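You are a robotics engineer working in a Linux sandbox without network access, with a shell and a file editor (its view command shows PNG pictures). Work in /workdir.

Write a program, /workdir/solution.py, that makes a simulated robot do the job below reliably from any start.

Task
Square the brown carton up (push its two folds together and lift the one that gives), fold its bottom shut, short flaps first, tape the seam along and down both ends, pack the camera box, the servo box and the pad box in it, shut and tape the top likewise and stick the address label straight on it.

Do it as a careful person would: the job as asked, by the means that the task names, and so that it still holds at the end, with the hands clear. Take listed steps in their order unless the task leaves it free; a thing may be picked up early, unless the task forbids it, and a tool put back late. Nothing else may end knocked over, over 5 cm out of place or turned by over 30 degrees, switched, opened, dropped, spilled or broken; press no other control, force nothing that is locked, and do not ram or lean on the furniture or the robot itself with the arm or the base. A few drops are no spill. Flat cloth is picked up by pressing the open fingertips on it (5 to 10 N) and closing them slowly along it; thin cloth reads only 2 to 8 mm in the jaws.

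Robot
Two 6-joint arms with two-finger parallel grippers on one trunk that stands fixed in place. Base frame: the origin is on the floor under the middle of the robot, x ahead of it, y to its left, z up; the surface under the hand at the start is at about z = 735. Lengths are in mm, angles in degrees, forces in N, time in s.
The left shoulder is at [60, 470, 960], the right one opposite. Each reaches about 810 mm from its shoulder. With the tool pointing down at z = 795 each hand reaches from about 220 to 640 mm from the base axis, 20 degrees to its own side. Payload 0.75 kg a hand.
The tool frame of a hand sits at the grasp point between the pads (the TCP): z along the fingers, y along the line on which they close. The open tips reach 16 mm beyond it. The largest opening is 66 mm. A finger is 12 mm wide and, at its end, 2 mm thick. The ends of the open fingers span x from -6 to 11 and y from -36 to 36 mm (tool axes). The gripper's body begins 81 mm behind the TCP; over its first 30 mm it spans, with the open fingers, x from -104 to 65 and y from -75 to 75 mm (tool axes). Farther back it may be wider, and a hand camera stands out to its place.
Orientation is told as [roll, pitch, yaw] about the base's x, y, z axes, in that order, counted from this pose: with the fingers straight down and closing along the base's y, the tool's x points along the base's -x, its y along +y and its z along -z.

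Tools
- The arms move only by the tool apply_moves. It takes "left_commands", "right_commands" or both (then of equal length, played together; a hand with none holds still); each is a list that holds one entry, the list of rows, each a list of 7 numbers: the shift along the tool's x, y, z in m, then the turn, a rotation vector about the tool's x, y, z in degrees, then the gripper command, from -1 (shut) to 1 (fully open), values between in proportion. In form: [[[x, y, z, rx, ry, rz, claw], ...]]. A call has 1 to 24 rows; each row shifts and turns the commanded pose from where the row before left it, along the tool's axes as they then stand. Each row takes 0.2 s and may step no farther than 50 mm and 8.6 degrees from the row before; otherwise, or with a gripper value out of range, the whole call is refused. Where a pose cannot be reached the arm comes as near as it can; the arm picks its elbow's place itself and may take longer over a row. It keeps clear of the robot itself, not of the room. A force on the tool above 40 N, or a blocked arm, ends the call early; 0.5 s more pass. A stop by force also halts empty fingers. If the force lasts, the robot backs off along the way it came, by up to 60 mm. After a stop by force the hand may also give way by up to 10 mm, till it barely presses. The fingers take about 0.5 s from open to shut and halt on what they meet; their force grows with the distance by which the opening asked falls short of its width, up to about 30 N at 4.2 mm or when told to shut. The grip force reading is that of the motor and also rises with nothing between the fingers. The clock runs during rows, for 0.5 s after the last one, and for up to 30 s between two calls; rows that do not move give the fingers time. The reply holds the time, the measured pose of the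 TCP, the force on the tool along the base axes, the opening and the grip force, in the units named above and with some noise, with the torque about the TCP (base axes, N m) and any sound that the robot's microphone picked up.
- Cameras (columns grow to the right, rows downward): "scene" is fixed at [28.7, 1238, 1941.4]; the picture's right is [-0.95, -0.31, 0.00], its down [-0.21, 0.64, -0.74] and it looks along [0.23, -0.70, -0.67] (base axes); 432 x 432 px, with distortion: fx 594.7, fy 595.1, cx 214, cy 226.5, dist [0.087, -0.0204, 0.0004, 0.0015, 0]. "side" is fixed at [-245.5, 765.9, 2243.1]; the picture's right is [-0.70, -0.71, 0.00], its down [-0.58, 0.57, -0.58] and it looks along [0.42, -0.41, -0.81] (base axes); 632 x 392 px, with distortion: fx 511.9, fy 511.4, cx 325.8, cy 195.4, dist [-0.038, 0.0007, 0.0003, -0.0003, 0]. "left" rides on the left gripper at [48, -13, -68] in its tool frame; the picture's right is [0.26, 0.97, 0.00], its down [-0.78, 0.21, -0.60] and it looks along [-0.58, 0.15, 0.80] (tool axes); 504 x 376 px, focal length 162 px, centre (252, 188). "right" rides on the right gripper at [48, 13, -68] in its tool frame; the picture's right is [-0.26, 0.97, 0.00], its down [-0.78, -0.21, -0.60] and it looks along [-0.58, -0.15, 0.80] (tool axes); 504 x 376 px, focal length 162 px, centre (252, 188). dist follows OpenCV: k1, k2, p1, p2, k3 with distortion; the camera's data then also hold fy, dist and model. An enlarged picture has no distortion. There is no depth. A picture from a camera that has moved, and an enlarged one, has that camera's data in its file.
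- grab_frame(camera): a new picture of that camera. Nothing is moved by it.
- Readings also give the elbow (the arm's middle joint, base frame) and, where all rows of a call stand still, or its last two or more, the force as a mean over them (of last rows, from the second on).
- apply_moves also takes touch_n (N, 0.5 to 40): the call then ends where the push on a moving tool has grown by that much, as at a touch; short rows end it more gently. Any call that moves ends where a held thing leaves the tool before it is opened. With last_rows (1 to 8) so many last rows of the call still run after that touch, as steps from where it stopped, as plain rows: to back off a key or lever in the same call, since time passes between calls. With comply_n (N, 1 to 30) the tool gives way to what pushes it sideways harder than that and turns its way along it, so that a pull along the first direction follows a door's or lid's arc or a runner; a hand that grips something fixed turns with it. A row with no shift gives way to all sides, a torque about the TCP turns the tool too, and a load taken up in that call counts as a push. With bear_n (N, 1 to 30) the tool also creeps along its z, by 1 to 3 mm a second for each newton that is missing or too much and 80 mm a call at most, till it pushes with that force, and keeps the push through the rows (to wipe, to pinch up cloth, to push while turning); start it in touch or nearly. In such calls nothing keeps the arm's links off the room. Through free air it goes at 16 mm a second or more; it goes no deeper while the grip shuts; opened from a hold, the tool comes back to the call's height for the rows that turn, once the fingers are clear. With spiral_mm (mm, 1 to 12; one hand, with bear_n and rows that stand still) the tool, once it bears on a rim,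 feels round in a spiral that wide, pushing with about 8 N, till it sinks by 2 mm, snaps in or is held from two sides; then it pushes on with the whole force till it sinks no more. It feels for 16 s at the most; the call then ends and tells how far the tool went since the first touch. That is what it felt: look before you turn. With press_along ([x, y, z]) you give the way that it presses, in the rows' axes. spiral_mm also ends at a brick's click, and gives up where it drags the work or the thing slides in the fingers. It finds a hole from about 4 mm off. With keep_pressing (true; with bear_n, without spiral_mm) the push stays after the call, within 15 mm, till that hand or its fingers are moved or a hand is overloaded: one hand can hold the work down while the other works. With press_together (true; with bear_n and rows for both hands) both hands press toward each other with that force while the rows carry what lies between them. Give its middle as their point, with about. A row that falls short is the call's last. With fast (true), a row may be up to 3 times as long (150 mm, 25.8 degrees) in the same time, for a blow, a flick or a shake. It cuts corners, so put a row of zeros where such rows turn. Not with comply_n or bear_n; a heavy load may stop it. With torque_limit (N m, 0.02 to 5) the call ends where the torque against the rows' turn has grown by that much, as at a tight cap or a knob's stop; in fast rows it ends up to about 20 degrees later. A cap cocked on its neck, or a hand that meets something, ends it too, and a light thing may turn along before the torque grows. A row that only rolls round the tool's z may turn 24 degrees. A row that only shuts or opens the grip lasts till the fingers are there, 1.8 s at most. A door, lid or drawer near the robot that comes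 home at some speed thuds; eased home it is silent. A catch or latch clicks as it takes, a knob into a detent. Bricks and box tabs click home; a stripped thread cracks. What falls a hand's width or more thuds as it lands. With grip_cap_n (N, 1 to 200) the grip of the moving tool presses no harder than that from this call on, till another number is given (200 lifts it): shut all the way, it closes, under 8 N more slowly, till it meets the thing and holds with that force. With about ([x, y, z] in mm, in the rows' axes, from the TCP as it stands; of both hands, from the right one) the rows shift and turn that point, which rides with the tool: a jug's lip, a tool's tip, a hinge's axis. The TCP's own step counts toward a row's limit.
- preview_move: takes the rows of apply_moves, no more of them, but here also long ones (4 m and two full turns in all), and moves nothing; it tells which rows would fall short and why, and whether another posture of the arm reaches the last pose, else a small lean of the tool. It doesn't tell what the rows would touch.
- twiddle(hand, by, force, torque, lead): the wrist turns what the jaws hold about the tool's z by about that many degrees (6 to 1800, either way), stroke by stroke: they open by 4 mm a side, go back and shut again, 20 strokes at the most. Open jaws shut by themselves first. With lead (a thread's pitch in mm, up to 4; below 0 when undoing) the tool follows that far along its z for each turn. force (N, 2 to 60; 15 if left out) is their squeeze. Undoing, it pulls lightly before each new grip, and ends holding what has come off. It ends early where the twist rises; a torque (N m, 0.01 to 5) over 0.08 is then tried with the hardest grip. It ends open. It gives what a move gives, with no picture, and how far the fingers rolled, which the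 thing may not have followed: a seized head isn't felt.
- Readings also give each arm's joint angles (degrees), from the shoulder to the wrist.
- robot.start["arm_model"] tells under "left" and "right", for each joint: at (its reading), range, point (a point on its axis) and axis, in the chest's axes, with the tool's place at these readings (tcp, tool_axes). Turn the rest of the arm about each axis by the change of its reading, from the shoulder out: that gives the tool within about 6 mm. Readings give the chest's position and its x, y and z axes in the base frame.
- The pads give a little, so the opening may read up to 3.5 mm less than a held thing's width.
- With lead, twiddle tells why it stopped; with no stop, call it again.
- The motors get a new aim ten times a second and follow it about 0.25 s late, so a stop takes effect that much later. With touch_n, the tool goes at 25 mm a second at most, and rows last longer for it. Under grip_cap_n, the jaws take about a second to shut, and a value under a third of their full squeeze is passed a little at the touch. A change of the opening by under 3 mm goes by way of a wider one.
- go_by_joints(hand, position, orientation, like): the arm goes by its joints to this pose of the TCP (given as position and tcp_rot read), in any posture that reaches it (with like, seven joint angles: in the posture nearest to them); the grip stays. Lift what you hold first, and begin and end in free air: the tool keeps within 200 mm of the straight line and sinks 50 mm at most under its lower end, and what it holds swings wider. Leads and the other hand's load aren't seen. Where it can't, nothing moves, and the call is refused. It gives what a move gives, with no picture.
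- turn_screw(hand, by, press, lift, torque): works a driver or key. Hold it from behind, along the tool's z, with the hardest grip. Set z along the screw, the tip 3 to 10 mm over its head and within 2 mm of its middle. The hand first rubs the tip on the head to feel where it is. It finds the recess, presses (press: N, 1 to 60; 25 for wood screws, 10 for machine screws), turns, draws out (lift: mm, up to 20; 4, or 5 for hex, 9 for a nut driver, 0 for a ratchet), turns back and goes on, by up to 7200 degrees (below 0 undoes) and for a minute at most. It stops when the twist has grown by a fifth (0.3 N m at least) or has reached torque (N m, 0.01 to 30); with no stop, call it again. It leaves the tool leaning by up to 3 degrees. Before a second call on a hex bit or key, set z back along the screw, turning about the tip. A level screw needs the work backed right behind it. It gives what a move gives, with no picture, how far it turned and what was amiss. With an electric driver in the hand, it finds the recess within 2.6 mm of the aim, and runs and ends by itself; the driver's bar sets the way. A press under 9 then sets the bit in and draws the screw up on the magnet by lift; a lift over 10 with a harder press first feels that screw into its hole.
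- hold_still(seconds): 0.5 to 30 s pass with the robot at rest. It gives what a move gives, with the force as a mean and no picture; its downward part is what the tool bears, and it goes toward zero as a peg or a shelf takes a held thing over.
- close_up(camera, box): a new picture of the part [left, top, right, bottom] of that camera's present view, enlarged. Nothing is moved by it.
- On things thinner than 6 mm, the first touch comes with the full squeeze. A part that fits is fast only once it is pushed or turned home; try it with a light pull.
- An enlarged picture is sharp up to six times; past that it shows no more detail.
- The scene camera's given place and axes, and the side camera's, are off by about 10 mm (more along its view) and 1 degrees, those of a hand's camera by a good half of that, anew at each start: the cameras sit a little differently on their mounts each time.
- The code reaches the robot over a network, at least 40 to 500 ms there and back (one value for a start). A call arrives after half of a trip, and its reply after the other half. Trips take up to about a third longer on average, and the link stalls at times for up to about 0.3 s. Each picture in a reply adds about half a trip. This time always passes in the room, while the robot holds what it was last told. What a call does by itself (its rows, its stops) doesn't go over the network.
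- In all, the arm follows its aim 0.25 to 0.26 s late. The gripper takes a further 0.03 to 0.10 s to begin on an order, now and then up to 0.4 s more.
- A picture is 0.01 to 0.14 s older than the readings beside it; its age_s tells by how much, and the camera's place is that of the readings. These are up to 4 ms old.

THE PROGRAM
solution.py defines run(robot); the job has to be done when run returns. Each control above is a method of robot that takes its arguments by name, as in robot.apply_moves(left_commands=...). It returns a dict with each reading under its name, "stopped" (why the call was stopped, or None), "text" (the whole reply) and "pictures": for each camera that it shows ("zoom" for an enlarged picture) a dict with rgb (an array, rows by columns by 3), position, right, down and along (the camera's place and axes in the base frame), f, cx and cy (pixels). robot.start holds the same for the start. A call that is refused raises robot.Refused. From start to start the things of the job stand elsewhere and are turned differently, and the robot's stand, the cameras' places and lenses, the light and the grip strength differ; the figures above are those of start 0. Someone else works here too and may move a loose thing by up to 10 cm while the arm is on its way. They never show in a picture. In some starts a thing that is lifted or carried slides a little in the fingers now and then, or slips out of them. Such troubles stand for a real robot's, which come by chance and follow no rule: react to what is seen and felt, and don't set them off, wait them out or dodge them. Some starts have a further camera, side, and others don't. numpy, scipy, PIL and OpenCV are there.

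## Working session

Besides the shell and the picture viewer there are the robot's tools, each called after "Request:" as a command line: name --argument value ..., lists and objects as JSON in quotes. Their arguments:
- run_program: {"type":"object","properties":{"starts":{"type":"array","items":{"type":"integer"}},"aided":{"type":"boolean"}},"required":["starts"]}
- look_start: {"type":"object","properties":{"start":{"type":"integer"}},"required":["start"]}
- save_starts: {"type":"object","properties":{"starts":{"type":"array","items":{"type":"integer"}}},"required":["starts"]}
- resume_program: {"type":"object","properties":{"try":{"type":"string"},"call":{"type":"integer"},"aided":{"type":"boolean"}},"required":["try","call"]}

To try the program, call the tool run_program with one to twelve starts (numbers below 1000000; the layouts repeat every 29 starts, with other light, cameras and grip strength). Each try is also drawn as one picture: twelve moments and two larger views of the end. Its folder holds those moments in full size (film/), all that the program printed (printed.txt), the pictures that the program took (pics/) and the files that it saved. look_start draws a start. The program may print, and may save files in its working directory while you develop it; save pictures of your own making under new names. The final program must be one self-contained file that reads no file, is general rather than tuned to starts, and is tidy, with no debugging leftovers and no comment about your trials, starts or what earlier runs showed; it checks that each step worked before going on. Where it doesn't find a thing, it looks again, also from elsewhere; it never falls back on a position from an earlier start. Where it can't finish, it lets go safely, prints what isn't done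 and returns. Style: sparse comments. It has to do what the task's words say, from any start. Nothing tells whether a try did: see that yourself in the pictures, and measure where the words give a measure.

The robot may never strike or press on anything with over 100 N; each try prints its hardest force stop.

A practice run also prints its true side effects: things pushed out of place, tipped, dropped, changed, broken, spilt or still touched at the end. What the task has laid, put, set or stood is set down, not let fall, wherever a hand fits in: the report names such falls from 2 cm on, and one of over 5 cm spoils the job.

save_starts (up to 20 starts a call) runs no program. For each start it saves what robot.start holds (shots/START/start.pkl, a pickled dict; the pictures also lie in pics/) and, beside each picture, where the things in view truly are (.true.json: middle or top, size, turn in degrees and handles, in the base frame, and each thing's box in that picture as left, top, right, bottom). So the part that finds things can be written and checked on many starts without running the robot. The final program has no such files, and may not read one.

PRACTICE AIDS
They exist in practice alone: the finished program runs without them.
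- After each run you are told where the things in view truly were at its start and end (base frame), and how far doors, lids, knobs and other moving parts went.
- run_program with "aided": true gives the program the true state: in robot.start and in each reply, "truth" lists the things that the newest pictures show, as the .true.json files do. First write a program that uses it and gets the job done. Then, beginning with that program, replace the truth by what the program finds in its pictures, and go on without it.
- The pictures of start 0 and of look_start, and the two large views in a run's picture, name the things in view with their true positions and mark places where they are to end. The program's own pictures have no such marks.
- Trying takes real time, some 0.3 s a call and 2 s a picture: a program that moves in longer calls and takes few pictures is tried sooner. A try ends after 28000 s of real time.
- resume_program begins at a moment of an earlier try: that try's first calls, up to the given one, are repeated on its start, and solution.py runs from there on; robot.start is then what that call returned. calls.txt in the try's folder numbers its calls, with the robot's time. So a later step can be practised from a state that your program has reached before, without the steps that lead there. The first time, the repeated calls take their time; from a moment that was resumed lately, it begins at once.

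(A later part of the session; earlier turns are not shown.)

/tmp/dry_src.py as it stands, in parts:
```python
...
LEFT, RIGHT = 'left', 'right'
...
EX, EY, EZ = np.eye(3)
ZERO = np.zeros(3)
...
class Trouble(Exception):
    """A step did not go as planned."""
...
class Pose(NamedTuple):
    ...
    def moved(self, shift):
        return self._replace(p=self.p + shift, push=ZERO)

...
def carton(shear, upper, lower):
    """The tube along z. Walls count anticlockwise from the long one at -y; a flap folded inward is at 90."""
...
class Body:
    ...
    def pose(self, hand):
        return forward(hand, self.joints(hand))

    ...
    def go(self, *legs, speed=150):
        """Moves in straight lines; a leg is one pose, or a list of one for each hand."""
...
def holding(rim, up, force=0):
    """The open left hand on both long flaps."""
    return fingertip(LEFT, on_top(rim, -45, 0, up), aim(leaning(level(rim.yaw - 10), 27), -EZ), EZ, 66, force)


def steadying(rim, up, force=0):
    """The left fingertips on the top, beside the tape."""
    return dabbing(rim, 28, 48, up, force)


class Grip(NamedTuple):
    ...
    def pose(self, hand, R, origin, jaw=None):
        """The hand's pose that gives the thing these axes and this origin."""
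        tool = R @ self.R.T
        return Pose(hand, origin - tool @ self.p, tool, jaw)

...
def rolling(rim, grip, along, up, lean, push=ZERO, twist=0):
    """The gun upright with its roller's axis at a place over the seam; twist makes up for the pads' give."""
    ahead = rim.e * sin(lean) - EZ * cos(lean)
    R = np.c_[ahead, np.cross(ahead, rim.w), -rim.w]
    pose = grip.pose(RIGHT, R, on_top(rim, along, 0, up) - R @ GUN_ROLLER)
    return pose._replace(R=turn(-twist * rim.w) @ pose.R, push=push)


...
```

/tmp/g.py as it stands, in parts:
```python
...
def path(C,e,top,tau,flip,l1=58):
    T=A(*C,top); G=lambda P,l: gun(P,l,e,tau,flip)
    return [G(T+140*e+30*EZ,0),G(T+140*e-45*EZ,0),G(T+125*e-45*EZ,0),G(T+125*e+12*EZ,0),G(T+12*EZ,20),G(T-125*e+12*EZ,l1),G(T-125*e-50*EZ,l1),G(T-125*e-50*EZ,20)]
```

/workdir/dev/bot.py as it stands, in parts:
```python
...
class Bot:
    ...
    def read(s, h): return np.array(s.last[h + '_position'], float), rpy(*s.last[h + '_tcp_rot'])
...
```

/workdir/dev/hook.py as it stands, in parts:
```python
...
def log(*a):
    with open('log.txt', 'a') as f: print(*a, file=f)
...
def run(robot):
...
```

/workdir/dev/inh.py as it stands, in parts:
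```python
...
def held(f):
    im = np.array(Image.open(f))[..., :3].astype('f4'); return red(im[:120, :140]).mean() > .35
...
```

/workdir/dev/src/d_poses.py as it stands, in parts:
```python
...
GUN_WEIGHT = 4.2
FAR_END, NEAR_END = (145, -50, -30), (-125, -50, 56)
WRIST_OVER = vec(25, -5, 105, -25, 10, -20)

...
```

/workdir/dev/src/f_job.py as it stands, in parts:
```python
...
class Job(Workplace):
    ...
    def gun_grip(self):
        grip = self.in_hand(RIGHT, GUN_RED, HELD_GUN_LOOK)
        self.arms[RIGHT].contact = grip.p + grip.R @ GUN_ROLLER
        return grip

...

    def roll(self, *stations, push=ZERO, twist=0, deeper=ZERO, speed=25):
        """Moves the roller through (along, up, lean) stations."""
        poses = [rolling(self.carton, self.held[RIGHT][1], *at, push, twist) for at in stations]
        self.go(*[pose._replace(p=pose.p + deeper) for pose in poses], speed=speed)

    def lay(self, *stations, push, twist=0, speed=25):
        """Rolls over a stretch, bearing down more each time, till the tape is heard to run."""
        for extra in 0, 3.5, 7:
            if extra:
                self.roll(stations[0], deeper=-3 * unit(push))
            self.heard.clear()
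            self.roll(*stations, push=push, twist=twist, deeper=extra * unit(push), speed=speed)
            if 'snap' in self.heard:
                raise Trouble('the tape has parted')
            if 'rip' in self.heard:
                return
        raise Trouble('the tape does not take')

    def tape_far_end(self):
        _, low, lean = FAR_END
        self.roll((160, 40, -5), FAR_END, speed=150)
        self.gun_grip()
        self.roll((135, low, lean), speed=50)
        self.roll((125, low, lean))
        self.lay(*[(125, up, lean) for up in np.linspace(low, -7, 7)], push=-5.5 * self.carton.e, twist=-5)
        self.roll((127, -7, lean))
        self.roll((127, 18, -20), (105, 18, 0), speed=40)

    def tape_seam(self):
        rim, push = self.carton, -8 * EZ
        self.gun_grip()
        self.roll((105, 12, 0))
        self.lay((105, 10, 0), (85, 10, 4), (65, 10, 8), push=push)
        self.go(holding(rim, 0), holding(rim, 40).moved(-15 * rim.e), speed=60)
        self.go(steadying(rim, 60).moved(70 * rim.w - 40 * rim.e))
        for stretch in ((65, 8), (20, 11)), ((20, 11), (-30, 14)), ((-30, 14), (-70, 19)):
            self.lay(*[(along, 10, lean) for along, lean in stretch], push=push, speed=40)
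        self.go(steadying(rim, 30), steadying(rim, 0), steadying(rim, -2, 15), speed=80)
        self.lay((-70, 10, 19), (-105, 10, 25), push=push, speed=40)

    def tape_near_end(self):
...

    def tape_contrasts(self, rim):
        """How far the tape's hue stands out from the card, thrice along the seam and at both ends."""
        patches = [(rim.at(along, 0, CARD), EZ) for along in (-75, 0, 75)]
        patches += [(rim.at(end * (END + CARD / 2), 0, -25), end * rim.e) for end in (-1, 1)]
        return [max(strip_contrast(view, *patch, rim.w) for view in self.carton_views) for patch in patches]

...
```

View /tmp/m.png

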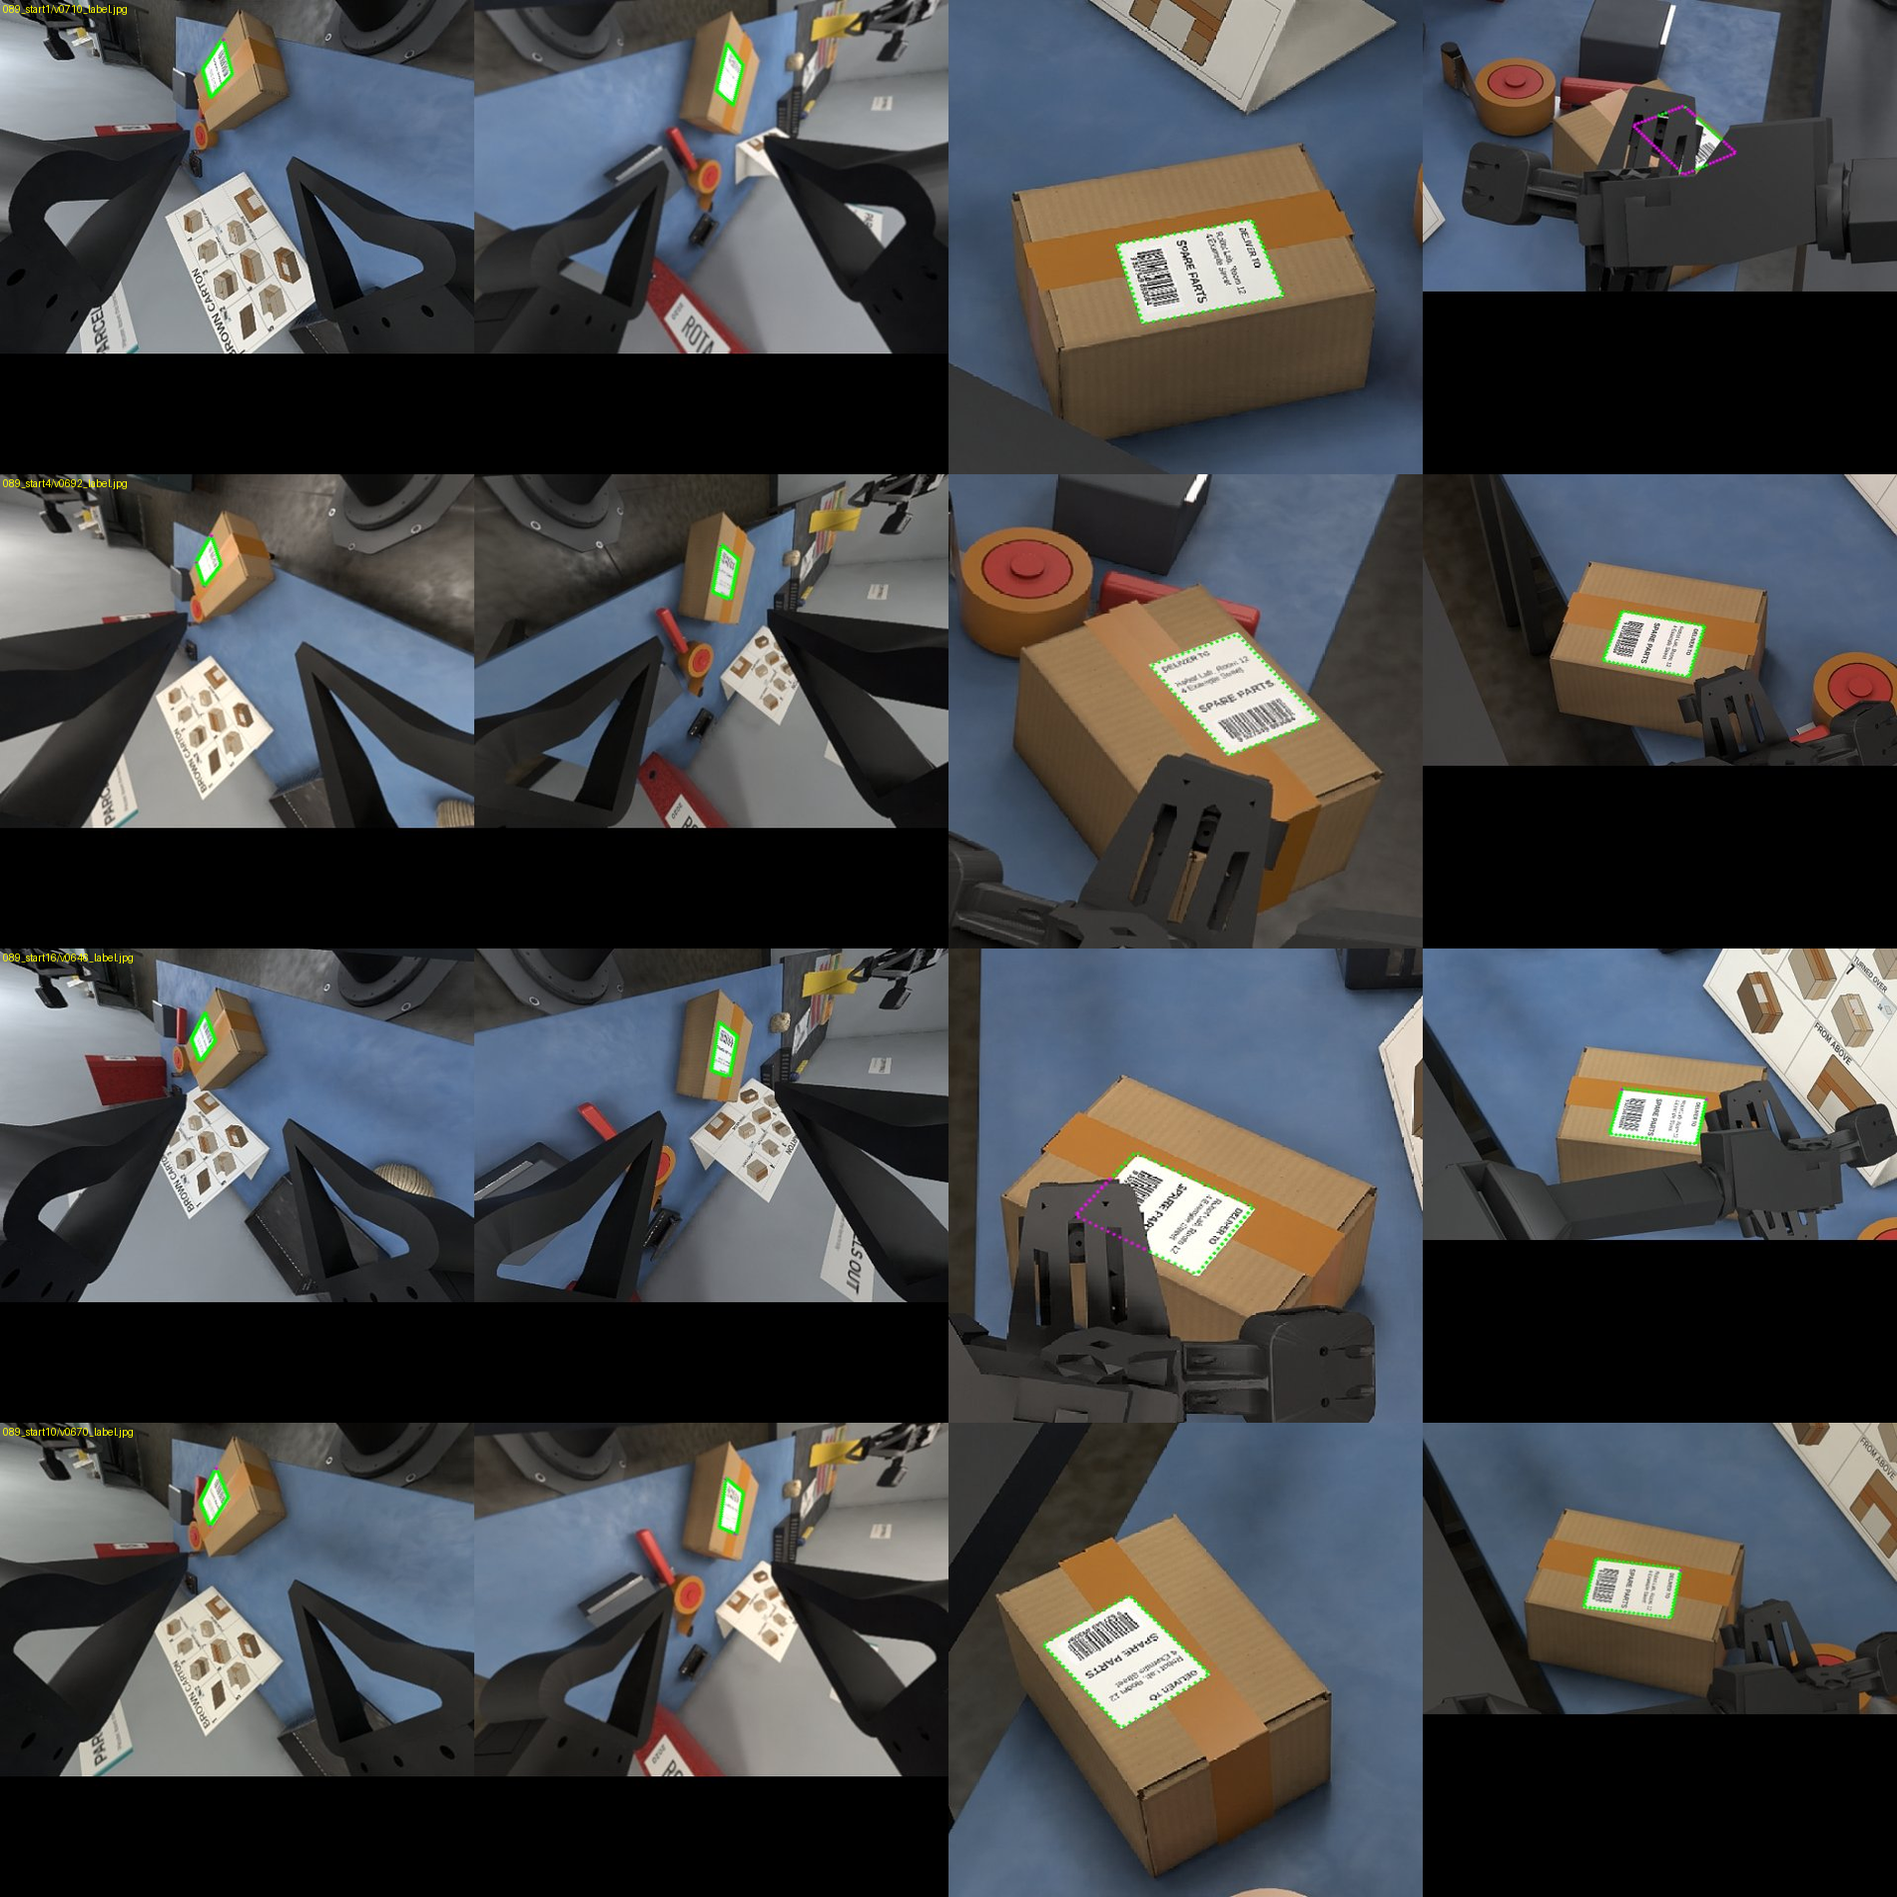

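```bash
cd /workdir && cat > /tmp/e4.py <<'E'
import sys; sys.path.insert(0,'dev'); from sub import sub
s = open('dev/src/f_job.py').read(); a = s.index('    def roll(self'); b = s.index('    def tape_contrasts')
open('dev/src/f_job.py', 'w').write(s[:a] + '''    def roll(self, *stations, push=ZERO, twist=0, deeper=ZERO, speed=25):
        """Moves the roller through (along, up, lean) stations, and tells whether tape was heard to run."""
        poses, rips = [rolling(self.carton, self.held[RIGHT][1], *at, push, twist) for at in stations], self.heard.count('rip')
        self.go(*[pose._replace(p=pose.p + deeper) for pose in poses], speed=speed)
        return self.heard.count('rip') > rips

    def lay_on_wall(self, along, heights, lean, force, twist):
        """Rolls over an end wall, bearing on it more each time, till the tape takes."""
        stations, inward = [(along, up, lean) for up in np.linspace(*heights, 7)], -np.sign(along) * self.carton.e
        for extra in 0, 3.5, 7:
            self.roll(stations[0], deeper=-min(extra, 3) * inward)
            if self.roll(*stations, push=force * inward, twist=twist, deeper=extra * inward):
                return
        raise Trouble('the tape does not take')

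    def lay_on_seam(self, *stations, speed=40):
        ran = self.roll(*[(along, 10, lean) for along, lean in stations], push=-8 * EZ, speed=speed)
        if not ran or 'snap' in self.heard:
            raise Trouble('the tape does not run unbroken along the seam')

    def tape_far_end(self):
        _, low, lean = FAR_END
        self.roll((160, 40, -5), FAR_END, speed=150)
        self.gun_grip()
        self.roll((135, low, lean), speed=50)
        self.lay_on_wall(125, (low, -7), lean, 5.5, -5)
        self.heard.clear()
        self.roll((127, -7, lean))
        self.roll((127, 18, -20), (105, 18, 0), speed=40)

    def tape_seam(self):
        rim = self.carton
        self.gun_grip()
        self.roll((105, 12, 0))
        self.lay_on_seam((105, 0), (85, 4), (65, 8), speed=25)
        self.go(holding(rim, 0), holding(rim, 40).moved(-15 * rim.e), speed=60)
        self.go(steadying(rim, 60).moved(70 * rim.w - 40 * rim.e))
        for stretch in ((65, 8), (20, 11)), ((20, 11), (-30, 14)), ((-30, 14), (-70, 19)):
            self.lay_on_seam(*stretch)
        self.go(steadying(rim, 30), steadying(rim, 0), steadying(rim, -2, 15), speed=80)
        self.lay_on_seam((-70, 19), (-105, 25))

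    def tape_near_end(self):
        """Rolls the tape down the near wall and draws it over the blade."""
        along, low, lean = NEAR_END
        self.roll((-108, 14, 30), (-130, 14, 50), (-130, -16, lean), speed=40)
        self.gun_grip()
        self.lay_on_wall(along, (-16, low), lean, 5, 7)
        self.roll((-132, low, lean), speed=40)
        for station in CUTTING:
            self.roll(station, speed=60)
            if 'snap' in self.heard[-1:]:
                return
        raise Trouble('the tape is not cut')

''' + s[b:])
sub('d', '''FAR_END, NEAR_END = (145, -50, -30), (-125, -50, 56)
''', '''# The roller's stations: along the carton, above its top, and the gun's lean.
FAR_END, NEAR_END = (145, -50, -30), (-125, -50, 56)
CUTTING = (-145, -50, 48), (-160, -50, 38), (-175, -50, 30), (-190, -50, 24), (-205, -50, 20), (-220, -35, 15), (-230, -10, 10)
''')
E
python3 /tmp/e4.py; python3 - <<'E'
import re,glob
for f in sorted(glob.glob('/workdir/runs/08[7-9]*/log.txt')):
    L=[l for l in open(f) if l.startswith('  . ') or 'in_hand' in l]
    out=[]
    for i,l in enumerate(L):
        if 'snap' in l:
            k=next((j for j in range(1,15) if 'rip' in L[i-j] or 'rip' in l),None); out.append(k-1 if k else None)
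    if out: print(f.split('/')[3], out)
E
```

```text
087_start16 [5, 4, 4]
087_start4 [4, 5, 4]
087_start6 [5]
087_start8 [10]
087_start9 [5, 8]
089_start1 [5, 5]
089_start10 [4, 0, 3]
089_start16 [5, 0, 3]
089_start2 [5, 0, 5]
089_start4 [4, 4]
089_start6 [5]
089_start9 [5, 1]
```

```bash
cd /workdir && ls dev dev/src && wc -l dev/src/*.py && cat dev/b.sh && ls dev/extra.py 2>/dev/null; df -h /workdir | tail -1; nproc
```

```text
dev:
L
an1.py
an2.py
an3.py
an4.py
an5.py
an6.py
an7.py
b.sh
bot.py
ck.py
draw.py
dry.py
dry2.py
e1.py
e2.py
e3.py
e4.py
e5.py
eye.py
feas.py
fitk.py
fitk2.py
gmap.py
gun1.py
hook.py
inh.py
job.py
jt.py
kin.py
lay.py
lg.sh
lib0.py
maps.py
mk.sh
mont.py
ortho.py
src
src_bak_1300
sub.py
t1.py
vis0.py
wrap.py

dev/src:
a_geometry.py
b_vision.py
c_motion.py
d_poses.py
e_plan.py
f_job.py
g_run.py
  237 dev/src/a_geometry.py
  359 dev/src/b_vision.py
  210 dev/src/c_motion.py
  294 dev/src/d_poses.py
  108 dev/src/e_plan.py
  797 dev/src/f_job.py
   10 dev/src/g_run.py
 2015 total
#!/bin/bash
# b.sh LAST RETRY [run-folder-prefix step]   (dev build)   |   b.sh final
cd /workdir
if [ "$1" = final ]; then cat dev/src/[a-g]_*.py > solution.py; python3 -m py_compile solution.py && echo built final; exit; fi
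R=None
if [ -n "$3" ]; then F=$(ls /workdir/runs/$3*/ck_$(printf %02d $4).pkl | head -1); R="'$F'"; python3 -c "import pickle;print('resume at call',pickle.load(open('$F','rb'))['_n'])"; fi
cat dev/src/[a-f]_*.py dev/hook.py > solution.py
echo "LAST, RETRY, RESUME = $1, $2, $R" >> solution.py
python3 -m py_compile solution.py && echo built $R
if [ -f dev/extra.py ]; then cat dev/extra.py >> solution.py; fi
/dev/vda        252G  4.0G   78G   5% /
2
```

```bash
cd /workdir && cat dev/src/a_geometry.py dev/src/b_vision.py
```

```text
"""Makes up a carton, packs three boxes in it, tapes it shut and labels it. Units: mm, degrees, N."""
import re
from contextlib import suppress
from itertools import compress, product
from typing import Callable, NamedTuple

import cv2
import numpy as np
from scipy import ndimage
from scipy.spatial.transform import Rotation

LEFT, RIGHT = 'left', 'right'
SIDE = {LEFT: 1, RIGHT: -1}
OTHER = {LEFT: RIGHT, RIGHT: LEFT}
EX, EY, EZ = np.eye(3)
ZERO = np.zeros(3)
TABLE = 735.0
norm = np.linalg.norm


class Trouble(Exception):
    """A step did not go as planned."""


class Refusal(Trouble):
    """The robot turned a call down, and nothing moved."""


# ---------------------------------------------------------------- geometry

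def vec(*values):
    return np.array(values, float)


def unit(v):
    return v / norm(v)


def sin(angle):
    return np.sin(np.radians(angle))


def cos(angle):
    return np.cos(np.radians(angle))


def level(heading):
    return vec(cos(heading), sin(heading), 0)


def heading(v):
    return np.degrees(np.arctan2(v[1], v[0]))


def wrap(angle, period=360):
    return (angle + period / 2) % period - period / 2


def turn(rotation_vector):
    return cv2.Rodrigues(np.radians(rotation_vector))[0]


def turn_between(R0, R1):
    return np.degrees(Rotation.from_matrix(R0.T @ R1).as_rotvec())


def leaning(direction, angle):
    """Straight down, swung toward a level direction."""
    return direction * sin(angle) - EZ * cos(angle)


def aim(z, x):
    y = unit(np.cross(z, x))
    return np.c_[np.cross(y, unit(z)), y, unit(z)]


class Frame(NamedTuple):
    """A level frame with the axes e (along) and w (across, to the left of e)."""
    x: float
    y: float
    yaw: float
    z: float = TABLE

    @property
    def e(self):
        return level(self.yaw)

    @property
    def w(self):
        return level(self.yaw + 90)

    @property
    def R(self):
        return turn(self.yaw * EZ)

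    def at(self, along=0, across=0, up=0):
        return vec(self.x, self.y, self.z + up) + along * self.e + across * self.w

    def shifted(self, along, across=0, yaw=0):
        return Frame(*self.at(along, across)[:2], self.yaw + yaw, self.z)

    def toward(self, other, share):
        return Frame(*(vec(*self) + share * (vec(*other) - vec(*self))))

    def near(self, other, mm, degrees):
        return np.hypot(self.x - other.x, self.y - other.y) < mm and abs(wrap(self.yaw - other.yaw, 180)) < degrees


class Pose(NamedTuple):
    """Where a hand is to be, its opening (None keeps it) and the force that it is to exert."""
    hand: str
    p: np.ndarray
    R: np.ndarray
    jaw: float = None
    push: np.ndarray = ZERO

    def moved(self, shift):
        return self._replace(p=self.p + shift, push=ZERO)

    def opened(self, jaw):
        return self._replace(jaw=jaw)


TIP = vec(2.5, 0, 16)


def fingertip(hand, point, R, normal=ZERO, jaw=0, force=0):
    """The pose whose fingertips touch a surface with this outward normal."""
    stand_off = 5.1 * abs(normal @ R[:, 0]) + 2 * abs(normal @ R[:, 1])
    return Pose(hand, point + stand_off * normal - R @ TIP, R, jaw, -force * normal)


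# ---------------------------------------------------------------- kinematics

UPPER_ARM, FOREARM, HAND = vec(59.55, 0, 300), 300.0, 200.0
LOWEST, HIGHEST = vec(-175, -104, 2, -175, -105, -175), vec(175, 70, 178, 175, 126, 175)
FLANGE = np.array([EZ, EY, -EX])
DOWN = np.diag([-1.0, 1.0, -1.0])


def shoulder(hand):
    return vec(60, 470 * SIDE[hand], 960)


def chain(hand, q):
    """The tool's place and axes, and the axis and a pivot of each joint."""
    mirror = -SIDE[hand]
    R1 = turn(mirror * q[0] * EZ)
    R3 = R1 @ turn((q[1] + q[2] - 90) * EY)
    R4 = R3 @ turn(mirror * q[3] * EX)
    R6 = R4 @ turn(q[4] * EY) @ turn(mirror * q[5] * EX)
    base = shoulder(hand)
    elbow = base + R1 @ turn(q[1] * EY) @ UPPER_ARM
    wrist = elbow + FOREARM * R3[:, 0]
    axes = np.array([mirror * EZ, R1[:, 1], R1[:, 1], mirror * R3[:, 0], R4[:, 1], mirror * R6[:, 0]])
    return wrist + HAND * R6[:, 0], R6 @ FLANGE, axes, np.array([base, base, elbow, wrist, wrist, wrist])


def forward(hand, q):
    return Pose(hand, *chain(hand, q)[:2])


def wrist_reach(pose):
    return pose.p - HAND * pose.R[:, 2] - shoulder(pose.hand)


def postures(pose):
    """Both sets of joint angles that give a pose; out of reach, the arm is stretched toward it."""
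    mirror, reach, upper = -SIDE[pose.hand], wrist_reach(pose), norm(UPPER_ARM)
    out, yaw = norm(reach[:2]), heading(reach)
    corner = (upper ** 2 + reach @ reach - FOREARM ** 2) / (2 * upper * norm(reach))
    lean = heading((reach[2], out)) - np.degrees(np.arccos(np.clip(corner, -1, 1)))
    slope = lean + wrap(heading((reach[2] - upper * cos(lean), out - upper * sin(lean))) - lean)
    lift = lean - heading(UPPER_ARM[::-2])
    M = (turn(yaw * EZ) @ turn((slope - 90) * EY)).T @ pose.R @ FLANGE.T
    twist, bend, roll = heading((-M[2, 0], M[1, 0])), np.degrees(np.arccos(np.clip(M[0, 0], -1, 1))), heading(M[0, :0:-1])
    return [vec(mirror * yaw, lift, slope - lift, mirror * wrap(twist + flip), sign * bend, mirror * wrap(roll + flip))
            for flip, sign in ((0, 1), (180, -1))]


def inverse(pose, near):
    options = postures(pose)
    for q in options:
        q[3:] = near[3:] + wrap(q[3:] - near[3:])
    return min(options, key=lambda q: np.abs(q - near).sum())


def headroom(q):
    return min((q - LOWEST).min(), (HIGHEST - q).min())


def easiest_posture(path):
    """How far a path of poses keeps from joint limits and singularities, and the posture to begin it in."""
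    steps = [path[0]]
    for a, b in zip(path, path[1:]):
        swing = turn_between(a.R, b.R)
        count = int(max(norm(b.p - a.p) / 60, norm(swing) / 15)) + 1
        steps += [Pose(a.hand, a.p + t * (b.p - a.p), a.R @ turn(t * swing)) for t in np.arange(1, count + 1) / count]
    rated = []
    for first in postures(path[0]):
        q, ease = first, 40
        for pose in steps:
            q = inverse(pose, q)
            ease = min(ease, headroom(q), abs(q[4]) - 5, (600 - norm(wrist_reach(pose))) / 2)
        rated.append((ease, first))
    return max(rated, key=lambda r: r[0])


def easiest(options, legs):
    """The first option that leaves the arms enough freedom, or else the most; legs gives its poses for one or both."""
    return max(options, key=lambda option: min(18, *(easiest_posture(path)[0] for path in zip(*legs(option)))))


def within_reach(pose, axis=None, limit=588):
    """Leans the hand about its fingertips, if need be about a given axis, till the arm reaches it."""
    tip = pose.p + pose.R @ TIP
    for _ in range(45):
        reach = wrist_reach(pose)
        if norm(reach) < limit:
            break
        about = np.cross(pose.R[:, 2], reach)
        R = turn(unit(about) if axis is None else np.sign(about @ axis) * axis) @ pose.R
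        pose = pose._replace(p=tip - R @ TIP, R=R)
    return pose


def torques(axes, pivots, point, force):
    return (axes * np.cross(point - pivots, force)).sum(1) / 1000


def levers(hand, q):
    """The joint torques of a unit weight each at the elbow, the wrist and the gripper."""
    p, R, axes, pivots = chain(hand, q)
    masses = (pivots[2], 2), (pivots[3], 3), (p - R @ vec(10, 0, 100), 6)
    return sum(torques(axes, pivots, point, -EZ) * (np.arange(6) < joints) for point, joints in masses)


# ---------------------------------------------------------------- shapes

class Solid:
    """A block or a disc about its own origin, with points and tangents along its edges."""

    def __init__(self, outline, height, step, is_round=False):
        count = len(outline)
        self.is_round = is_round
        self.corners = np.array([(x, y, z) for z in (-height / 2, height / 2) for x, y in outline])
        self.half = np.abs(self.corners).max(0)
        edges = [(k + i, k + (i + 1) % count) for k in (0, count) for i in range(count)]
        points, tangents = [], []
        for a, b in self.corners[edges + [(i, i + count) for i in range(count)]]:
            pieces = round(norm(b - a) / step)
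            points += [a + (b - a) * (i + .5) / pieces for i in range(pieces)]
            tangents += [unit(b - a)] * pieces
        self.points, self.tangents = np.array(points), np.array(tangents)

    def distance(self, points):
        beyond = np.abs(points) - self.half
        if self.is_round:
            beyond = np.stack([norm(points[..., :2], axis=-1) - self.half[0], beyond[..., 2]], -1)
        return norm(np.maximum(beyond, 0), axis=-1) + np.minimum(beyond.max(-1), 0)


def block(x, y, z, step=10):
    return Solid(vec((-x, -y), (x, -y), (x, y), (-x, y)) / 2, z, step)


def disc(radius, height, step=8):
    return Solid([radius * level(a)[:2] for a in range(0, 360, 12)], height, step, True)


def placed(parts, R, origin):
    """A shape is a list of parts: (solid, axes, middle)."""
    return [(solid, R @ axes, origin + R @ middle) for solid, axes, middle in parts]


def upright(solid, *middle):
    return solid, np.eye(3), vec(*middle)


def edge_points(parts):
    return np.vstack([solid.points @ axes.T + middle for solid, axes, middle in parts])


def distance(parts, points):
    return np.min([solid.distance((points - middle) @ axes) for solid, axes, middle in parts], 0)


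CARD, FLAP, LONG, SHORT = 3.5, 76, 220, 150
END, FLANK = LONG / 2 + CARD / 2, SHORT / 2 + CARD / 2
RIM_BOTTOM_UP, RIM_UPRIGHT = TABLE + 176.5, TABLE + 102.5
WALLS = block(LONG, CARD, 101, 12), block(SHORT, CARD, 94, 12)
FLAPS = block(LONG - 3, CARD, FLAP, 12), block(SHORT - 8, CARD, FLAP, 12)


def carton(shear, upper, lower):
    """The tube along z. Walls count anticlockwise from the long one at -y; a flap folded inward is at 90."""
    parts, corner = [], -LONG / 2 * EX - SHORT / 2 * level(shear)
    for i, direction in enumerate((0, shear, 180, 180 + shear)):
        wall, axes = WALLS[i % 2], turn(direction * EZ)
        middle = corner + axes @ vec(wall.half[0], -CARD / 2, 0)
        corner = corner + 2 * wall.half[0] * axes[:, 0]
        parts.append((wall, axes, middle))
        for end, angle in ((1, upper[i]), (-1, lower[i])):
            flap = axes @ turn(-end * angle * EX)
            parts.append((FLAPS[i % 2], flap, middle + end * (wall.half[2] * EZ + FLAP / 2 * flap[:, 2])))
    return parts


def lying_carton(x):
    """x: the middle and heading of the wall on the table, and the angle of the short walls."""
    frame, shear = Frame(*x[:3]), x[3]
    middle = frame.at(SHORT / 2 * cos(shear), 0, CARD + SHORT / 2 * sin(shear))
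    return placed(carton(shear, [0] * 4, [0] * 4), np.c_[frame.e, EZ, -frame.w], middle)


def standing_carton(x, rim):
    """x: middle, heading, shear and the angles of the upper flaps."""
    frame, lower = Frame(*x[:3], rim), 90 * (rim == RIM_UPRIGHT)
    return placed(carton(x[3], x[4:], [lower] * 4), frame.R, frame.at(up=-50.5))


GUN_HEIGHT, LABEL_HEIGHT = TABLE + 29, TABLE + 75
GUN_RED = [upright(block(129, 20.5, 28, 14), -87, -17, -1.4), upright(block(4, 20.6, 28.1, 3), -149.6, -17, -1.4),
           upright(disc(38.3, 3, 4), 38, 10.5, 23.4)]
GUN_BODY = [GUN_RED[0], upright(disc(53, 58, 12), 38, 10.5, 0), upright(block(75, 45, 56, 12), 116.5, -40, 0)]
GUN_GRIP, GUN_ROLLER, GUN_NOSE = vec(-35, -16.5, 0), vec(142, -49, 0), vec(150, -49, -29)
GUN_IN_HAND = np.diag([1.0, -1.0, -1.0])
LABEL = [upright(block(100, 76, .3, 5), 0, 0, 0)]
FEEDER = [upright(block(120, 118, 75), 33, 0, -37.5)]
STAND = [upright(block(370, 1200, 100, 100), 0, 0, 783)]
BOXES = {'camera box': (90, 52, 34), 'servo box': (75, 45, 40), 'pad box': (65, 42, 32)}
GRIPPER = [upright(block(56, 150, 30, 20), 0, 0, -96), upright(block(17, 44, 20, 20), 56.5, 0, -80),
           upright(block(49, 42, 40, 20), -79.5, 0, -115), upright(block(60, 70, 110, 25), 0, 0, -165)]
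FINGERS = [upright(block(24, 50, 97, 25), 2.5, 0, -32.5)]
GRIPPER_POINTS = np.vstack([edge_points(GRIPPER)] + [solid.corners + middle for solid, _, middle in GRIPPER])


def hand_points(pose):
    gap = 33 if pose.jaw is None else pose.jaw / 2
    fingers = [TIP + (x * (5.1 + .2 * back), y * (gap + 2 + .41 * back), -back)
               for back, x, y in product((0, 20, 40, 60), (-1, 1), (-1, 1))]
    return np.vstack([GRIPPER_POINTS, fingers]) @ pose.R.T + pose.p


# ---------------------------------------------------------------- colours

def tint(rgb):
    rgb = rgb + 3
    total = rgb.sum(-1)
    return (rgb[..., 0] - rgb[..., 2]) / total, rgb[..., 1] / total - 1 / 3, total


def brown(rgb):
    warm, green, total = tint(rgb)
    return (warm > .085) & (green > -.05) & (green < .04) & (total > 90)


def blue(rgb):
    warm, green, total = tint(rgb)
    return (warm < -.06) & (np.abs(green + .005) < .025) & (total > 90)


def red(rgb):
    warm, green, total = tint(rgb)
    pure = rgb[..., 1] - rgb[..., 2] < .25 * (rgb[..., 0] - rgb[..., 2])
    return (warm > .14) & (green < -.05) & pure & (total > 60)


def rosy(rgb):
    """Red, even in glare."""
    r, g, b = np.moveaxis(rgb, -1, 0)
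    return (r - g > .12 * r + 5) & (g - b < .3 * (r - b))


def teal(rgb):
    warm, green, total = tint(rgb)
    return (warm < -.12) & (green > .04) & (total > 50)


def purple(rgb):
    warm, green, total = tint(rgb)
    return (warm < -.1) & (green < -.05) & (total > 50)


def white(rgb):
    warm, green, total = tint(rgb)
    return (np.abs(warm - .01) < .06) & (np.abs(green) < .025) & (total > 430)


def black(rgb):
    return (rgb.sum(-1) < 200) & (np.ptp(rgb, axis=-1) < 8 + .2 * rgb.max(-1))


def either(*colours):
    return lambda rgb: np.any([colour(rgb) for colour in colours], 0)


def neither(*colours):
    return lambda rgb: ~np.any([colour(rgb) for colour in colours], 0)


class Look(NamedTuple):
    """A thing's telling colour, and the colours inside and outside its outline."""
    colour: Callable
    inside: Callable
    outside: Callable


FLAT_LOOK = Look(brown, brown, blue)
CARTON_LOOK = Look(brown, brown, neither(brown, black))
GUN_LOOK = Look(red, red, neither(red, black))
HELD_GUN_LOOK = Look(rosy, rosy, neither(rosy))
LABEL_LOOK = Look(white, white, neither(white))
BOX_LOOKS = {name: Look(colour, either(colour, white), either(blue, brown))
             for name, colour in zip(BOXES, (teal, purple, red))}


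# ---------------------------------------------------------------- vision

FIXED_ERRORS = [12, 12, 12, 1, 1, 1]
ARM_ERRORS = [5, 5, 5, .6, .6, .6, .8, .6, .5, 3, 1.5, 3]
PICTURE_ERRORS = [.7, .7, .7, .1, .1, .1]
CELL = 5
GRID = np.stack(np.meshgrid(np.arange(150, 950, CELL), np.arange(-700, 750, CELL), [0.0], indexing='ij'), -1)[:, :, 0]


class Rig:
    """Corrections to each camera's mount (shift, turn) and, for the hands, to the joint readings."""

    def __init__(self, cameras):
        self.slots, self.spread = {}, []
        for camera in cameras:
            errors = ARM_ERRORS if camera in SIDE else FIXED_ERRORS
            self.slots[camera] = slice(len(self.spread), len(self.spread) + len(errors))
            self.spread = self.spread + errors
        self.values = np.zeros(len(self.spread))

    def __getitem__(self, camera):
        return self.values[self.slots[camera]]


class View:
    """A picture and the corrected place of its camera."""

    def __init__(self, rig, camera, picture, joints=None):
        self.rig, self.camera, self.joints = rig, camera, joints
        self.rgb = picture['rgb'].astype('f4')
        self.size = vec(*self.rgb.shape[1::-1])
        self.focal, self.centre = float(picture['f']), vec(picture['cx'], picture['cy']) - .5
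        u, _, v = np.linalg.svd(np.c_[picture['right'], picture['down'], picture['along']])
        p, R = (ZERO, np.eye(3)) if joints is None else chain(camera, joints)[:2]
        self.mount = R.T @ (vec(*picture['position']) - p), R.T @ u @ v
        self.place(np.zeros(6))

    def place(self, slack):
        errors, self.slack = self.rig[self.camera], slack
        self.carrier = (ZERO, np.eye(3)) if self.joints is None else chain(self.camera, self.joints + errors[6:])
        p, R = self.carrier[:2]
        self.position = p + R @ (self.mount[0] + errors[:3]) + slack[:3]
        self.R = turn(slack[3:]) @ R @ turn(errors[3:6]) @ self.mount[1]

    def jacobian(self):
        """How the camera shifts and turns with the rig's values."""
        J = np.zeros((6, len(self.rig.values)))
        own = J[:, self.rig.slots[self.camera]]
        own[:3, :3] = own[3:, 3:6] = self.carrier[1]
        if self.joints is not None:
            axes, pivots = self.carrier[2:]
            own[:, 6:] = np.c_[np.radians(np.cross(axes, self.position - pivots)), axes].T
        return J

    def project(self, points):
        d = (points - self.position) @ self.R
        return d[..., :2] / np.maximum(d[..., 2:], 1) * self.focal + self.centre, d[..., 2]

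    def sample(self, pixels):
        flat = pixels.reshape(-1, pixels.shape[-2], 2).astype('f4')
        rgb = cv2.remap(self.rgb, flat[..., 0], flat[..., 1], cv2.INTER_LINEAR, borderValue=0)
        return rgb.reshape(*pixels.shape[:-1], 3)

    def colours(self, points):
        return self.sample(self.project(points)[0])

    def outline(self, parts):
        """The indices of the edge points on the silhouette, their pixels, outward normals and depths."""
        points = edge_points(parts)
        pixels, depth = self.project(points)
        along = self.project(points + np.vstack([solid.tangents @ axes.T for solid, axes, _ in parts]))[0] - pixels
        seen = np.flatnonzero((depth > 25) & (pixels > 2).all(1) & (pixels < self.size - 3).all(1))
        normals = along[seen, ::-1] * vec(1, -1) / np.maximum(norm(along[seen], axis=1, keepdims=True), 1e-9)
        probes = pixels[seen] + vec(.2, 3, -.2, -3)[:, None, None] * normals
        covered = np.zeros(probes.shape[:2], bool)
        for solid, axes, middle in parts:
            corners, z = self.project(np.vstack([solid.corners, solid.points]) @ axes.T + middle)
            corners = corners[z > 15] if z.min() < 15 else corners[:len(solid.corners)]
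            if len(corners) > 2:
                hull = corners[cv2.convexHull(corners.astype('f4'), returnPoints=False)[:, 0]]
                inward = (np.roll(hull, -1, 0) - hull)[:, ::-1] * vec(-1, 1)
                covered |= (probes @ inward.T >= (hull * inward).sum(1)).all(-1)
        ahead, behind = covered[:2].any(0), covered[2:].any(0)
        normals[ahead] *= -1
        on = ahead != behind
        return seen[on], pixels[seen[on]], normals[on], depth[seen[on]]

    def match(self, parts, look, reach):
        """The silhouette points that have a fitting colour edge within reach, its pixels and its normals."""
        index, pixels, normals, depth = self.outline(parts)
        self.expected = len(index)
        if not len(index):
            return index, pixels, normals
        reach = (reach * self.focal / depth)[:, None]
        step = np.maximum(reach / 14, .7)
        rgb = self.sample(pixels[:, None] + (np.arange(-17, 18) * step)[..., None] * normals[:, None])
        away = np.abs(np.arange(-14, 15)) * step / (reach + 1)
        score = norm(rgb[:, 2:-4] - rgb[:, 4:-2], axis=2) * (1 - .4 * away) * (away < 1)
        score *= look.inside(rgb[:, :-6]) & look.outside(rgb[:, 6:])
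        rows, best = np.arange(len(index)), score.argmax(1)
        ramp = rgb[rows[:, None], best[:, None] + np.arange(7)] - rgb[rows, best + 6][:, None]
        share = np.clip((ramp * ramp[:, :1]).sum(2) / np.maximum((ramp[:, :1] ** 2).sum(2), 1), 0, 1)
        edge = pixels + (best - 17.5 + share.sum(1))[:, None] * step * normals
        found = score[rows, best] > 8
        return index[found], edge[found], normals[found]


def fit(views, shape, look, guess, spread, reaches=(16, 8, 4, 2.5), rig=None):
    """Fits the parameters of a shape, and the rig if given, to the edges in the views.

    Returns them with the share of the outline that each view confirms."""
    guess, x, count = vec(*guess), vec(*guess), len(guess)
    shared = count + (len(rig.values) if rig else 0)
    prior = np.r_[spread, rig.spread if rig else [], PICTURE_ERRORS * len(views)] ** -2.0
    for view in views:
        view.place(np.zeros(6))
    for reach in reaches:
        matches = [view.match(shape(x), look, reach) for view in views]
        for _ in range(3):
            points = edge_points(shape(x))
            slopes = np.stack([edge_points(shape(x + .01 * d)) - points for d in np.eye(count)], -1) / .01
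            normal, support = np.diag(prior), np.zeros(len(views))
            gradient = prior * np.concatenate([x - guess, rig.values if rig else []] + [v.slack for v in views])
            for i, (view, (index, edge, across)) in enumerate(zip(views, matches)):
                pixels, depth = view.project(points[index])
                miss, scale = ((pixels - edge) * across).sum(1), view.focal / depth
                pull = np.c_[across * view.focal, -((pixels - view.centre) * across).sum(1)] / depth[:, None] @ view.R.T
                camera = -np.c_[pull, np.radians(np.cross(points[index] - view.position, pull))]
                J = np.c_[np.einsum('ni,nij->nj', pull, slopes[index]), camera @ view.jacobian()[:, :shared - count], camera]
                weight = 1 / (np.maximum(.5, reach / 5 * scale) ** 2 + miss ** 2)
                at = np.r_[:shared, shared + 6 * i:shared + 6 * i + 6]
                normal[np.ix_(at, at)] += J.T @ (J * weight[:, None])
                gradient[at] += J.T @ (weight * miss)
                support[i] = (np.abs(miss) < 2 * scale).sum() / max(view.expected, 20)
            step = -np.linalg.solve(normal, gradient)
            x += step[:count]
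            if rig:
                rig.values += step[count:shared]
            for view, change in zip(views, step[shared:].reshape(-1, 6)):
                view.place(view.slack + change)
    return x, support


def strip_contrast(view, middle, normal, across):
    """How much redder a strip through a point of the carton is than the card beside it."""
    view.place(np.zeros(6))
    if unit(view.position - middle) @ normal < .15:
        return 0
    line = middle + np.linspace(-10, 10, 5)[:, None] * np.cross(across, normal)
    strip, card = (view.colours(line + vec(*offsets)[:, None, None] * across).reshape(-1, 3)
                   for offsets in ((-12, -6, 6, 12), (-52, -42, 42, 52)))
    if brown(card).mean() < .5:
        return 0
    redness = [np.median((rgb[:, 0] - rgb[:, 1]) / (rgb[:, :2].sum(1) + 6)) for rgb in (strip, card[brown(card)])]
    return redness[0] - redness[1]


def search(views, shape, look, yaws, near, allowed):
    """The place (x, y, yaw) in the allowed cells where a shape's shadow best covers its colour."""
    plane = GRID + near[2] * EZ
    seen = [view.colours(plane) for view in views]
    seen = [.6 * look.inside(rgb).astype('f4') + .4 * look.colour(rgb).astype('f4') for rgb in seen]
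    best = []
    for yaw in yaws:
        parts = shape(vec(near[0], near[1], yaw))
        score = np.zeros(plane.shape[:2], 'f4')
        for view, mask in zip(views, seen):
            stamp = np.zeros((141, 141), 'u1')
            for solid, axes, middle in parts:
                rays = solid.corners @ axes.T + middle - view.position
                shadow = view.position + rays * (near[2] - view.position[2]) / np.minimum(rays[:, 2:], -20)
                cv2.fillConvexPoly(stamp, cv2.convexHull(((shadow - near)[:, 1::-1] / CELL + 70.5).astype('i4')), 1)
            kernel = (2.0 * stamp - cv2.dilate(stamp, np.ones((7, 7), 'u1'))) / max(stamp.sum(), 1)
            score += cv2.filter2D(mask, -1, kernel.astype('f4'), borderType=cv2.BORDER_CONSTANT)
        cell = np.unravel_index(np.where(allowed, score, -9).argmax(), score.shape)
        best.append((score[cell], *plane[cell][:2], yaw))
    return vec(*max(best)[1:])
```

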